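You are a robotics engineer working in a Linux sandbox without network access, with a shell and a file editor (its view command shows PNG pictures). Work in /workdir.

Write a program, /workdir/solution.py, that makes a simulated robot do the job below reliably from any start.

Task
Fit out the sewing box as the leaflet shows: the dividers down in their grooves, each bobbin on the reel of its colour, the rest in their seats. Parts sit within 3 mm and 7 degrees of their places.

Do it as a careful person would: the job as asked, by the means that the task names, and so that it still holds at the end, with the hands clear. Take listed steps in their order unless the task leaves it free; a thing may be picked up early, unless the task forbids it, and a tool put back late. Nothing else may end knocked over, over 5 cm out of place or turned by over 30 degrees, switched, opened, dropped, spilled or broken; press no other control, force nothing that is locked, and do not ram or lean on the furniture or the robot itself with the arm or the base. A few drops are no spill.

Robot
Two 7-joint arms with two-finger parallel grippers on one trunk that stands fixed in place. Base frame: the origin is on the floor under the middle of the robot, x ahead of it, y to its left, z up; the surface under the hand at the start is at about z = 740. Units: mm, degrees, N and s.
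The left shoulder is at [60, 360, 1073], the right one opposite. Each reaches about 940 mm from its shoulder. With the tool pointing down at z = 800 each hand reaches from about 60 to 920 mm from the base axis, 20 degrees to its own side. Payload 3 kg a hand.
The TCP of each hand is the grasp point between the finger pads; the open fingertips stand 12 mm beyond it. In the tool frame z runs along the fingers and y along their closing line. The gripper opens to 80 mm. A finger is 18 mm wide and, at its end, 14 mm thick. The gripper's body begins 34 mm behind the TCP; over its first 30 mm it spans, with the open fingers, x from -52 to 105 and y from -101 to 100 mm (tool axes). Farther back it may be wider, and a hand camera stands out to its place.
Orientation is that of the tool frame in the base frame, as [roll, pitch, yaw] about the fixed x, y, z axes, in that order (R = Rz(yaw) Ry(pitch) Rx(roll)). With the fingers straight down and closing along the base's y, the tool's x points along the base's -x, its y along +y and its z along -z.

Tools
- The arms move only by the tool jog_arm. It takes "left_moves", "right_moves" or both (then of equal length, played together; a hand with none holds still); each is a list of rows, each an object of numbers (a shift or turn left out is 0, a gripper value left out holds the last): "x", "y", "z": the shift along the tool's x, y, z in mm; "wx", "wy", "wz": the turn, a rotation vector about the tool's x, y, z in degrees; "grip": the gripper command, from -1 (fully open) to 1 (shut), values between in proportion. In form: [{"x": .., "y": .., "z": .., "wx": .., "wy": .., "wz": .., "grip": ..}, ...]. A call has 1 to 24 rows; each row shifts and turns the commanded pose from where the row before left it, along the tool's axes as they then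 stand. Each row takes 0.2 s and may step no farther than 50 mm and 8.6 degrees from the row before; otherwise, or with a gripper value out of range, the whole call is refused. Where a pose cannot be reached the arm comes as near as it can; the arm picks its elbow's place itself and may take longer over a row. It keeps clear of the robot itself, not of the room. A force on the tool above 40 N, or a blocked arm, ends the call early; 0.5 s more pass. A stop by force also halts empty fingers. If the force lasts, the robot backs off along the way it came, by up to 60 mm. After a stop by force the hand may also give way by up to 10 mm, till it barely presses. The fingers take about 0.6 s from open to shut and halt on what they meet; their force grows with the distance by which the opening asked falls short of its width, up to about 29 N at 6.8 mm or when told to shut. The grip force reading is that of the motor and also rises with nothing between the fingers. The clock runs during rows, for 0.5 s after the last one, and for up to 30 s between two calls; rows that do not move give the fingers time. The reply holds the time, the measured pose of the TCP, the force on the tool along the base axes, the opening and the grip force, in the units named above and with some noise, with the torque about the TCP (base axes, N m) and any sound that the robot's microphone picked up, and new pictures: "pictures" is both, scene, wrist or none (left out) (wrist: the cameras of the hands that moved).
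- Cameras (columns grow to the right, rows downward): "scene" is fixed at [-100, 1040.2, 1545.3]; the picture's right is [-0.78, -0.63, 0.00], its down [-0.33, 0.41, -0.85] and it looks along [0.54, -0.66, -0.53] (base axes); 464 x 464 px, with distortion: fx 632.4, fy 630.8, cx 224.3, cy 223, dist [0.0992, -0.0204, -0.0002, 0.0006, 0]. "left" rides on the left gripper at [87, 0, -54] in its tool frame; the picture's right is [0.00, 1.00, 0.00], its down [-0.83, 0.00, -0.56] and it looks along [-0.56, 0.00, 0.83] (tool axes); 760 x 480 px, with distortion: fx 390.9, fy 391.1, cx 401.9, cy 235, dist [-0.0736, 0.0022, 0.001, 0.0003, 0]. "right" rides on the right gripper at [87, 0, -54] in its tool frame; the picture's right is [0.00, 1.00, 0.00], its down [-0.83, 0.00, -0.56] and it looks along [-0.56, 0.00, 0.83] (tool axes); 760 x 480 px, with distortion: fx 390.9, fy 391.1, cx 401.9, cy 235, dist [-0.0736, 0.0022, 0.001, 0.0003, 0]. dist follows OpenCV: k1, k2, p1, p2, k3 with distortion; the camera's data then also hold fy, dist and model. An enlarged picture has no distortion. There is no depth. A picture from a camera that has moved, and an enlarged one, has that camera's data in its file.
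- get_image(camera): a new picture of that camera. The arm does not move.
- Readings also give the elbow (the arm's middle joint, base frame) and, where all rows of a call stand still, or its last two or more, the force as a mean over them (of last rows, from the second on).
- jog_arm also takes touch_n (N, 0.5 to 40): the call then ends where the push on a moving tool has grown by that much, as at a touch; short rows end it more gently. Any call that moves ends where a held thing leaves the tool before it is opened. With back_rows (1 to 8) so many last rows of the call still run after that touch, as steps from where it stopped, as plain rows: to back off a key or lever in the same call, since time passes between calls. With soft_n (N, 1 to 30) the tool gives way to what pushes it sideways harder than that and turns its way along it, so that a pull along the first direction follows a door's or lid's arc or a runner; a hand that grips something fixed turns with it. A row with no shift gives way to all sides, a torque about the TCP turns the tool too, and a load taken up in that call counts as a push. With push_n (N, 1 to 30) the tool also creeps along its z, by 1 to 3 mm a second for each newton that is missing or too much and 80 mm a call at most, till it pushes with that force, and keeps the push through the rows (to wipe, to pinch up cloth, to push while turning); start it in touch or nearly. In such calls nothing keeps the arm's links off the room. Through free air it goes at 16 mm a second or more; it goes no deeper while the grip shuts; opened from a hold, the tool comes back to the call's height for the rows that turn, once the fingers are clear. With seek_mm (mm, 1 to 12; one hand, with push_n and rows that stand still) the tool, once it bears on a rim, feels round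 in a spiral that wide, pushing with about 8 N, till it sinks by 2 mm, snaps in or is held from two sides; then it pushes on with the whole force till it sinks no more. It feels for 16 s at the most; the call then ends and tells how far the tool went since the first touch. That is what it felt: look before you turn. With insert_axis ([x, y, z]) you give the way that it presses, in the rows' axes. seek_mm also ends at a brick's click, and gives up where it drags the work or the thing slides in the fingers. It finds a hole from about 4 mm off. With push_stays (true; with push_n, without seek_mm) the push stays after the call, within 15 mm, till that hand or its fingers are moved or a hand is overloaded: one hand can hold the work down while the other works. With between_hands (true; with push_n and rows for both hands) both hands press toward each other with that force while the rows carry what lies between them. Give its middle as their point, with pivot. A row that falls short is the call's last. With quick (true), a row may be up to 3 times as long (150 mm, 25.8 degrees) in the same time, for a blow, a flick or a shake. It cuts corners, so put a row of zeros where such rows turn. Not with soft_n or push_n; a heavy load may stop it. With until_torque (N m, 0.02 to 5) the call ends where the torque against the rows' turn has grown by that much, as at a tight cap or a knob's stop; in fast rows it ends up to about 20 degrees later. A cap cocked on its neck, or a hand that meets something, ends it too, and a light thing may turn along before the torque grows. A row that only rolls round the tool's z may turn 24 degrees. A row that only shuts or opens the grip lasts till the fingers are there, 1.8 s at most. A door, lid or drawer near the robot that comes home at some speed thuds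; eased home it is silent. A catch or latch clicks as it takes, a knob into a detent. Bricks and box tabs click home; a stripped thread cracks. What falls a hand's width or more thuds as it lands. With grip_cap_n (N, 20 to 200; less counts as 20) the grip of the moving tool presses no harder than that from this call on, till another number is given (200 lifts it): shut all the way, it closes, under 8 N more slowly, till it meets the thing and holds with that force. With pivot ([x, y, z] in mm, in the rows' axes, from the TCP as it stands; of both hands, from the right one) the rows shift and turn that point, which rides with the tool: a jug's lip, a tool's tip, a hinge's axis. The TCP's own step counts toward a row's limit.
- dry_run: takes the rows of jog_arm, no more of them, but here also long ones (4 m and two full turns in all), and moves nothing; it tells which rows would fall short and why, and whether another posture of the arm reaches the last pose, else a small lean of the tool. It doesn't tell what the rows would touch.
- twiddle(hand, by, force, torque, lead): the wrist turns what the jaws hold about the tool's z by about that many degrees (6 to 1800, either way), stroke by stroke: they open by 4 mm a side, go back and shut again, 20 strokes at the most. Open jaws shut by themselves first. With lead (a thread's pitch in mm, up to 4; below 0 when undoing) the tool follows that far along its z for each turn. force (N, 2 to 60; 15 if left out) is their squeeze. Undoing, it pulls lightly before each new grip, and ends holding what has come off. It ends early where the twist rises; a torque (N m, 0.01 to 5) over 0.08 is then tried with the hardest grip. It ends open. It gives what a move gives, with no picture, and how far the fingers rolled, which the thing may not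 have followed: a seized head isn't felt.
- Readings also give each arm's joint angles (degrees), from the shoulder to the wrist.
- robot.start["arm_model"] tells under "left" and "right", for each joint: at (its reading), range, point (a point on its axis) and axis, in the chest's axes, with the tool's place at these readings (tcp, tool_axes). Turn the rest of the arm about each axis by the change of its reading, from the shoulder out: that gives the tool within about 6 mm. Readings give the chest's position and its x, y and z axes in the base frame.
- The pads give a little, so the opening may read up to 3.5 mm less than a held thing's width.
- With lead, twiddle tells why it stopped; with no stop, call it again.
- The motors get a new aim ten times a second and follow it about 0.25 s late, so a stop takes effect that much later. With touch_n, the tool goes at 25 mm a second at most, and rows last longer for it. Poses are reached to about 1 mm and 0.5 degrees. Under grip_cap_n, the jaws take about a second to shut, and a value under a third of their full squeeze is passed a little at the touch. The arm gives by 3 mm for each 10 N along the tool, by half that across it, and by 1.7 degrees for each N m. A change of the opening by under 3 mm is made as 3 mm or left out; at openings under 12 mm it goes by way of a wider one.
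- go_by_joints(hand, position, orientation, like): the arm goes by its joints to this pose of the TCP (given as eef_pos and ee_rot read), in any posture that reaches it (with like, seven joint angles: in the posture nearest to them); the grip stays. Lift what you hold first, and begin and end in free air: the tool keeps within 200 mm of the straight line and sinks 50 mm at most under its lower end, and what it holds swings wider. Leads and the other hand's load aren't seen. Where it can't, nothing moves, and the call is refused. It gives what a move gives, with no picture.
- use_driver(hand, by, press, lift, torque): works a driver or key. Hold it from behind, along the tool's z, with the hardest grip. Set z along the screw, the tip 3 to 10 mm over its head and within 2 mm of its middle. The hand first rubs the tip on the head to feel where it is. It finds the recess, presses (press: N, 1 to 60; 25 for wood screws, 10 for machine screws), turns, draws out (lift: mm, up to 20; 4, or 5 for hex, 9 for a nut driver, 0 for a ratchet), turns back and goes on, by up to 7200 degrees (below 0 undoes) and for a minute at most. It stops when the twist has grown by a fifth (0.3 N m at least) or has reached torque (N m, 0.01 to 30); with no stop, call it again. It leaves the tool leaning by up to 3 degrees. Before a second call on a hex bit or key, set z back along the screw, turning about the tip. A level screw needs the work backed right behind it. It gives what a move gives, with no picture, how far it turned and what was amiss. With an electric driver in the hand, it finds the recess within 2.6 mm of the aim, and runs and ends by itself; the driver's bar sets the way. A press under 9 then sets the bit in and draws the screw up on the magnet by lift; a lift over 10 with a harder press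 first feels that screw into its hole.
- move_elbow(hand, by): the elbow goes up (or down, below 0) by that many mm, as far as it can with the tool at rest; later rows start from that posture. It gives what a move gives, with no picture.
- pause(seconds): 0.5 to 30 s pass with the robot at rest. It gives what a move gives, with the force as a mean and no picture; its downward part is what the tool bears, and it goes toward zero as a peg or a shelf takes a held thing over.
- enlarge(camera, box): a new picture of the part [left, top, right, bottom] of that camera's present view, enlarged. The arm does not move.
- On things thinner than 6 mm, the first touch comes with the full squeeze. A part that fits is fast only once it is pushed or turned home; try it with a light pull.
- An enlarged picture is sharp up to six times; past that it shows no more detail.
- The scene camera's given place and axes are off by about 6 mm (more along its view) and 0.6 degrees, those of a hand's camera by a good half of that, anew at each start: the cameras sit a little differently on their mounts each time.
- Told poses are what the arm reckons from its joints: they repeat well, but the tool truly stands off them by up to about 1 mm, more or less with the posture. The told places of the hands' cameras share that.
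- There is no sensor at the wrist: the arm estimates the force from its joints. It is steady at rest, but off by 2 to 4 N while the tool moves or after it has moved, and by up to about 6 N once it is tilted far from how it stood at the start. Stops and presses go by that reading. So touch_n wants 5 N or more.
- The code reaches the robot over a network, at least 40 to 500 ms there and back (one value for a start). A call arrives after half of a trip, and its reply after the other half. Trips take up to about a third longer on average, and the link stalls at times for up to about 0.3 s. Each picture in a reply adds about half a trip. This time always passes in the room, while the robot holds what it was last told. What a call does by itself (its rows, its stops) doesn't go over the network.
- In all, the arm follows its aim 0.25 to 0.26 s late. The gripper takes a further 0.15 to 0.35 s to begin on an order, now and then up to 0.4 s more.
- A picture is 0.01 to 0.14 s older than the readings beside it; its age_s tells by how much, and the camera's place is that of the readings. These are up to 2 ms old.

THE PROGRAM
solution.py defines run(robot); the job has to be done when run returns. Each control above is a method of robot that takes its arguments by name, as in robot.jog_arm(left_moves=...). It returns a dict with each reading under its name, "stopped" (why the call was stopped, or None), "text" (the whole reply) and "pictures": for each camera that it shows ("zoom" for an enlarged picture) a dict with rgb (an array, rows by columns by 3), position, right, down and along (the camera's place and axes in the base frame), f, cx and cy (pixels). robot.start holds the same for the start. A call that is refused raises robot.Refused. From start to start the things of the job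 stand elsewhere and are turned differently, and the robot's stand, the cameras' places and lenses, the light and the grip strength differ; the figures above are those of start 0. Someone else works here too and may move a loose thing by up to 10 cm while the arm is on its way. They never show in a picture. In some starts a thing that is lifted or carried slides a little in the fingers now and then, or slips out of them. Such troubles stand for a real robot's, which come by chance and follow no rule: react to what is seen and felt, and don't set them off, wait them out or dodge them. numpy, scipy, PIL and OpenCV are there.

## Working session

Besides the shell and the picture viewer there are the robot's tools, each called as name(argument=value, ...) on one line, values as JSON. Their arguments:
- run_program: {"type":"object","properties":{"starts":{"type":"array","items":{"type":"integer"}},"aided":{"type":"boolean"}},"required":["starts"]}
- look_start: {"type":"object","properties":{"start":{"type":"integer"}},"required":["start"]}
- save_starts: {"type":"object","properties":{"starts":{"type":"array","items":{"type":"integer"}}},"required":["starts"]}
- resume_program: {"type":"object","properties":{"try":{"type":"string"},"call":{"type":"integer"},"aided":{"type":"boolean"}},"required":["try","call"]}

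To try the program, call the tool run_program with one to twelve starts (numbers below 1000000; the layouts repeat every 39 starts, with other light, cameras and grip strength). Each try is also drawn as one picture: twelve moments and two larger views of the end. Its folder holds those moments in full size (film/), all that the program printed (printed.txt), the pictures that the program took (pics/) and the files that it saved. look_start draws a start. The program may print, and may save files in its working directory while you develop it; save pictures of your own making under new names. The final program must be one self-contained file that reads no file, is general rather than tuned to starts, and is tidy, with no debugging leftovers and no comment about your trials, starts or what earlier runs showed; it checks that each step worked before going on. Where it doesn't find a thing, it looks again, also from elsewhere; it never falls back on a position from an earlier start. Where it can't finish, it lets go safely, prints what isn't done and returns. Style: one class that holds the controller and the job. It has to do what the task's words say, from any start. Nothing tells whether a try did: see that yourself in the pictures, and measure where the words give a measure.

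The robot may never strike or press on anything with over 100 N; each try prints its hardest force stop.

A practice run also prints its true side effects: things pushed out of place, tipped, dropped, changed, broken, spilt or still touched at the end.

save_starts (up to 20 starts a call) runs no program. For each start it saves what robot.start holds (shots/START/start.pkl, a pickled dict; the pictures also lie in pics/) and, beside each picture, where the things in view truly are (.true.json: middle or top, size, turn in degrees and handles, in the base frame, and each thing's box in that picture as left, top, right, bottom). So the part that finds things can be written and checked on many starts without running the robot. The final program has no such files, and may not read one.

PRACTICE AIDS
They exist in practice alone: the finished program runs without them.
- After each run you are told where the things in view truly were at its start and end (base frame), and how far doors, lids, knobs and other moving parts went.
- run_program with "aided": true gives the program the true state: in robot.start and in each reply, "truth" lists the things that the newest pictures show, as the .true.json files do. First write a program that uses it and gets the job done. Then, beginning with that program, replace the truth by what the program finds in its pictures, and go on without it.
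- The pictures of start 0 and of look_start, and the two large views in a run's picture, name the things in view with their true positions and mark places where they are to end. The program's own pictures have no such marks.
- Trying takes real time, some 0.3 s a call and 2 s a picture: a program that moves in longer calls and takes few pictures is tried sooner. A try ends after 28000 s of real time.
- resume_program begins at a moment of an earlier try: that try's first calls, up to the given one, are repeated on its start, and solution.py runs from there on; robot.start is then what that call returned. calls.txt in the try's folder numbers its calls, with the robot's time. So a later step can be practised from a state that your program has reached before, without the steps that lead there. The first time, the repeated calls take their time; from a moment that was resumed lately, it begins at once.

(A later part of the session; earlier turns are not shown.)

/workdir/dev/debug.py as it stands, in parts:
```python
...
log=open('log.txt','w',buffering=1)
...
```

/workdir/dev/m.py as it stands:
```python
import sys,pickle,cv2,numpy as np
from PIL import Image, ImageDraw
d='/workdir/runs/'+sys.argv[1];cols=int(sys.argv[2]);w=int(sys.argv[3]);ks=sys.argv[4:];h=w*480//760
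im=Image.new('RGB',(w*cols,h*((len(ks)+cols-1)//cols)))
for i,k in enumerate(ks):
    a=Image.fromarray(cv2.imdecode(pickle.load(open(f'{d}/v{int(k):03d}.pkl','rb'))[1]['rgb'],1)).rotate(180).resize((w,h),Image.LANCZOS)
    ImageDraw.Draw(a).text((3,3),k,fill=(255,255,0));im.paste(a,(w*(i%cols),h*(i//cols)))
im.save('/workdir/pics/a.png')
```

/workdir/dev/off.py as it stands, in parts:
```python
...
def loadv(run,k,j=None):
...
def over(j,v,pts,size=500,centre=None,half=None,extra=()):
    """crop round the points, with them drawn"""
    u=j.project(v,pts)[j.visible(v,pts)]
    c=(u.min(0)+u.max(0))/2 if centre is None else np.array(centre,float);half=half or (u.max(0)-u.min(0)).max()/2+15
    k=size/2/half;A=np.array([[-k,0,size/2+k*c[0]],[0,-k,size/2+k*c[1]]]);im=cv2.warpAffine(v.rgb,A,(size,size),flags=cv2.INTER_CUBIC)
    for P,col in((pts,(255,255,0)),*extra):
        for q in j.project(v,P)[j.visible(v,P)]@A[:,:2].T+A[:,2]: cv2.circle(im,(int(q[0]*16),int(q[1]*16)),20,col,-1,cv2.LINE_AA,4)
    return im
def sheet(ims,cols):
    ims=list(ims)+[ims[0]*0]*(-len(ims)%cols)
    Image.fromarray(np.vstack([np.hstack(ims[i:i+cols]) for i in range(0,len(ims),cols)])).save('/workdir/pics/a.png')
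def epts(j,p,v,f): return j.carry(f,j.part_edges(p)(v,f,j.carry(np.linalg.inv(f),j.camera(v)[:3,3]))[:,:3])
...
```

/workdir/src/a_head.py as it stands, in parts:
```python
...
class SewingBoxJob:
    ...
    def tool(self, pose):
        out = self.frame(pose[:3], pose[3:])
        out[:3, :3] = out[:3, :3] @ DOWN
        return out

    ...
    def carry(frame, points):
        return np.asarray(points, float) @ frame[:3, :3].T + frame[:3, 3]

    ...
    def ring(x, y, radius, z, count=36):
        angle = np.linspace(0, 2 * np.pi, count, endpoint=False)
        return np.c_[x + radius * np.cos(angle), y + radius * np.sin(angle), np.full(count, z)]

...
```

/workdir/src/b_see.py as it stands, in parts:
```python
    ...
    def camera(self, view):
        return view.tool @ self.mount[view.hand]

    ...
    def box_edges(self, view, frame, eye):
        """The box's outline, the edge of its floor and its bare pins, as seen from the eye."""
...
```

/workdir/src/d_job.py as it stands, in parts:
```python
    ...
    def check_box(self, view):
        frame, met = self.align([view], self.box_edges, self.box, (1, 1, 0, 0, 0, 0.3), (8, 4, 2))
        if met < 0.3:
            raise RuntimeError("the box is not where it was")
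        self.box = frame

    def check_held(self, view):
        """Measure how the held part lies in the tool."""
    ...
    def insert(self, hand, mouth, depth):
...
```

View /workdir/runs/012_start0/film.png

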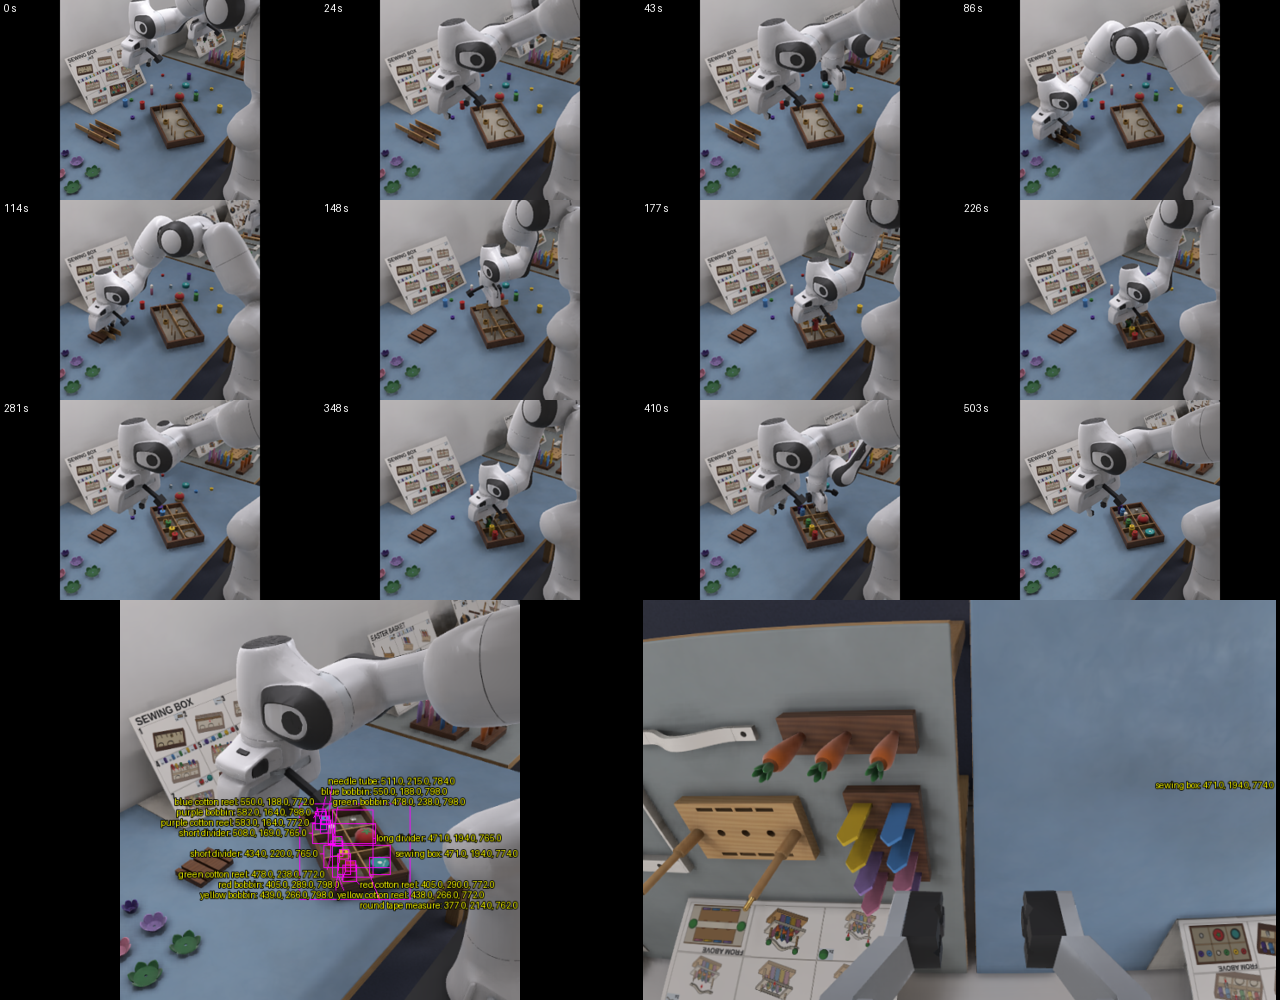

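```bash
cd /workdir && grep -E '=====|check_held|insert |plan' runs/012_start0/log.txt | cut -c1-130 | tr -s ' ' | paste -sd' ' | sed 's/===== /\n/g' | sed -E 's/plan [a-z ]+ (left|right)/\1/g'; grep -A22 '===== needle' runs/012_start1/log.txt | cut -c1-170
```

```text
long divider 18  left [690. 482.5 772. 3. 0. 0. ]  align check_held [ 0.44 -0.07 0. -0. -0. 0.04] 0.94  insert True from [ 0.14 0.2 28.68 0.1 -0.1 -0.1 ] to [-0.13 -0.11 0.98 0.1 -0.1 -0.1 ] 
first short divider 32  left [680.02 411.71 772. 3. 0. 0. ]  align check_held [ 0.09 0.09 0. 0. -0. 0.05] 0.79  insert True from [ 0.11 -0.2 29.03 -0.2 0.1 0.23] to [-0.45 -0.24 0.63 -0.2 0.1 0.13] 
second short divider 44  left [677.52 446.71 772. 3. 0. 0. ]  align check_held [ 0.1 -0.02 0. 0. -0. 0.24] 0.81  insert True from [ 0.34 -0.16 29.08 -0.31 -0. -179.8 ] to [ 0.44 0.7 1.28 0.16 0. -180. ] 
red reel 57  left [694.7 174.73 777. -20. -0. 0. ]  align check_held [-0.04 0.03 0.28 0.03 -0.17 -0. ] 0.91  insert True from [-0.49 -0.36 58.5 -0.04 -0.18 35.14] to [-0.09 0.29 -0.1 -0.04 -0.18 35.24] 
yellow reel 67  left [364.11 -42.62 777. -50. -0. 0. ]  align check_held [ 0.17 -0. 0.05 -0.05 -0.03 0. ] 0.84  insert True from [ 0.14 0.43 59.03 0.24 -0.11 65.14] to [-0.15 -0.12 0.03 0.27 -0.01 65.24] 
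green reel 77  left [516.67 -66.44 777. -40. -0. 0. ]  align check_held [-0.26 -0.03 0.15 0.01 -0.15 0. ] 0.83  insert True from [ 0.54 0.23 59.13 0.03 -0.38 59.91] to [ 0.38 0.12 0.13 0.03 -0.38 59.91] 
blue reel 87  left [776.94 215.18 777. -10. -0. 0. ]  align check_held [-0.01 -0. 0.31 -0.03 -0.16 0. ] 0.94  insert True from [-0.12 0.52 59.46 -0.27 -0.07 24.69] to [-0.22 0.32 0.16 -0.27 -0.07 24.69] 
purple reel 97  right [ 678.06 -244.88 777. 10. -0. 0. ]  align check_held [ 0.01 -0.09 -0.01 -0.04 -0.02 -0. ] 0.98  insert True from [ 0.31 -0.05 59.48 0.21 0.14 10.14] to [ 0.17 -0.22 0.18 0.11 0.12 10.04] 
red bobbin 108  right [ 832.37 -180.34 755.88 130. 10. 0. ]  align check_held [-0.34 -0.01 0.63 -0. 0.09 -0. ] 0.92  insert True from [ 0.42 -0.08 19.5 0.06 -0.07 -20.18] to [ 0.1 -0.21 0.4 -0.08 -0.04 -20.19] 
yellow bobbin 118  left [ 504.31 -216.21 754.5 -50. -0. 0. ]  align check_held [-0.38 -0.09 0.45 -0.03 0.2 -0. ] 0.91  insert True from [-0.08 0.53 18.53 0.08 -0.24 70.01] to [ 0.4 0.38 0.03 0.08 -0.24 70.01] 
green bobbin 129  left [788.82 157.3 754.5 -20. -0. 0. ]  align check_held [-0.3 0. 0.57 0.03 0.27 -0. ] 0.97  insert True from [ 0.51 0.15 19.42 -0.23 0.18 40.43] to [ 0.19 -0.44 -0.18 -0.23 0.18 40.43] 
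blue bobbin 142  left [ 559.77 -137.99 754.5 -40. -0. 0. ]  align check_held [-0.24 0.03 0.76 -0.01 0.32 -0. ] 0.94  insert True from [ 0.31 -0.54 19.02 -0.09 0.04 54.9 ] to [ 0.29 0.18 0.12 -0.09 0.04 54.9 ] 
purple bobbin 152  left [672.3 271.97 754.5 -10. -0. 0. ]  align check_held [-0.71 -0.07 0.92 -0. 0.39 0. ] 1.0  insert True from [ 0.03 -0.18 18.97 -0.3 -0.02 24.76] to [ 0.17 -0.21 -0.43 -0.3 -0.02 24.76] 
thimble 163  right [702.21 -88.75 759. 20. -0. 0. ]  align check_held [ 0.05 0.16 -1.05 0.05 -0.85 -0. ] 0.4  insert True from [ 0.28 -0. 18.45 -0.16 0.05 70.12] to [ 0.04 -0.14 1.15 -0.07 -0.01 70.12] 
needle tube 174  left [742.98 37.96 793. -30. -0. 0. ]  align check_held [-0.61 -0.19 0.31 0.06 -0.34 -0. ] 0.69  insert True from [ 0.18 -0.25 18.87 0.25 0.03 44.77] to [ 0.43 -0.08 0.47 0.25 0.03 44.87] 
pincushion 185  left [588.86 -12.18 774. -40. -0. 0. ]  align check_held [-0.18 0.18 0.05 0.08 0.21 0. ] 0.65  insert True from [-0.39 0.47 8.93 0.12 0.13 89.84] to [ 0.44 0.32 0.33 0.12 0.13 89.74] 
tape measure 195  left [ 640.17 -154.39 760. -40. -0. 0. ]  align check_held [-0.31 0.06 0.09 0.01 -0.05 -0. ] 0.98  left [ 600. -100. 760. -40. -0. 0.]  align check_held [ 0.18 0.08 0.03 -0.05 -0.17 -0. ] 0.86  insert True from [ 0.45 0.47 9.35 0.06 -0.07 90.16] to [ 0.23 0.43 0.85 0.06 -0.07 90.16]
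===== needle tube 173
      plan needle tube left [545.16 -53.62 793.   -40.    -0.     0.  ]
#174 t415.7 l n12  p[545.6, -53.1, 861.4] r[-179.9, 0.1, 140.2] F[-1.6, 0.0, 0.5] T[-0.05, -0.33, -0.02] w32.2  
      align pinpoint [-0.35  0.53  0.    0.    0.    0.  ] 0.75
#175 t416.9 l n2  p[544.4, -52.1, 838.2] r[-179.9, 0.1, 140.2] F[-1.5, -0.3, -0.2] T[-0.23, -0.25, 0.07] w32.2  
#176 t419.7 l n11 {'touch_n': 8} p[544.6, -51.9, 793.6] r[-179.9, 0.2, 140.2] F[-0.2, 1.2, 1.5] T[-0.32, -0.22, 0.11] w32.2  
#177 t420.9 l n1  p[544.7, -51.9, 793.6] r[-179.9, 0.1, 140.2] F[-0.4, 1.1, 1.6] T[-0.32, -0.23, 0.11] w17.1  
#178 t421.9 l n2  p[544.4, -52.4, 838.2] r[-179.9, -0.1, 140.1] F[-1.2, 0.1, 0.2] T[-0.17, -0.45, -0.01] w17.1  
#179 t424.6 l n10  p[438.6, 132.9, 835.9] r[-180.0, 0.0, 150.3] F[-1.4, -0.2, 0.6] T[-0.24, -0.42, 0.08] w17.1  
      align check_held [-0.65 -0.41 -0.13  0.11 -0.13  0.  ] 0.69
      align check_box [ 0.56 -0.55  0.    0.    0.   -0.07] 0.61
#180 t425.7 l n2  p[439.3, 132.6, 824.4] r[-180.0, 0.1, 150.3] F[-0.9, 1.0, 2.0] T[-0.05, -0.38, 0.1] w17.1  
#181 t427.1 l n12 {'touch_n': 7} p[439.3, 132.7, 821.3] r[-180.0, 0.0, 150.3] F[-1.0, 0.9, 1.8] T[-0.09, -0.14, 0.14] w17.1 row 4 (left hand): touch 
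      insert False from [  -0.18   -0.25   18.97   -0.16    0.04 -125.06] to [  -0.02   -0.29   15.87   -0.04    0.01 -125.06]
    insert failed
#182 t428.2 l n2  p[439.1, 132.5, 835.7] r[-180.0, 0.0, 150.3] F[-0.9, 0.4, -1.4] T[-0.06, -0.37, -0.06] w17.1  
      align check_held [-0.11 -0.07  0.03  0.22 -0.19 -0.  ] 0.75
      align check_box [ 0.15 -0.17  0.    0.    0.    0.01] 0.59
#183 t429.3 l n2  p[439.1, 132.5, 824.5] r[179.9, -0.4, 150.3] F[-1.3, -0.4, 1.8] T[-0.16, -0.27, 0.1] w17.1  
#184 t430.8 l n12 {'touch_n': 7} p[439.7, 132.1, 821.5] r[179.9, -0.4, 150.2] F[-1.2, 0.0, 1.8] T[-0.09, -0.29, 0.12] w17.1 row 4 (left hand): touch 
      insert False from [   0.48    0.02   19.05    0.25    0.1  -125.07] to [  -0.23   -0.12   16.05    0.25    0.1  -125.17]
    insert failed
#185 t431.8 l n2  p[438.8, 131.9, 835.6] r[179.9, -0.4, 150.2] F[-0.4, -0.5, -1.1] T[0.07, -0.34, 0.09] w17.1  
```

```bash
cd /workdir
cat > dev/t7.py <<'E'
import sys;sys.path.insert(0,'/workdir/dev')
from off import *
o=[]
for run,k in(('012_start1',179),('012_start1',182),('012_start1',202),('012_start0',180)):
    try: j,v=loadv(run,k)
    except Exception as e: print(e);continue
    j.check_held(v);j.check_box(v);p=j.held.part;f=v.tool@j.held.grasp
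    be=j.carry(j.box,j.box_edges(v,j.box,j.carry(np.linalg.inv(j.box),j.camera(v)[:3,3]))[:,:3])
    r=[(j.carry(j.box,j.ring(20,40,11.7,28)),(255,0,0)),(be,(0,255,255))]
    o.append(over(j,v,epts(j,p,v,f),640,extra=r));o.append(over(j,v,epts(j,p,v,f),640,(380,240),380,extra=r))
sheet(o[::2]+o[1::2],len(o)//2)
E
python3 dev/t7.py; ls runs/012_start1/v2[0-1]* runs/012_start0/v1[78]*
```

```text
[Errno 2] No such file or directory: '/workdir/runs/012_start1/v202.pkl'
[Errno 2] No such file or directory: '/workdir/runs/012_start0/v180.pkl'
runs/012_start0/v170.pkl
runs/012_start0/v176.pkl
runs/012_start0/v181.pkl
runs/012_start0/v186.pkl
runs/012_start1/v201.pkl
runs/012_start1/v205.pkl
runs/012_start1/v208.pkl
runs/012_start1/v211.pkl
runs/012_start1/v214.pkl
runs/012_start1/v218.pkl
```

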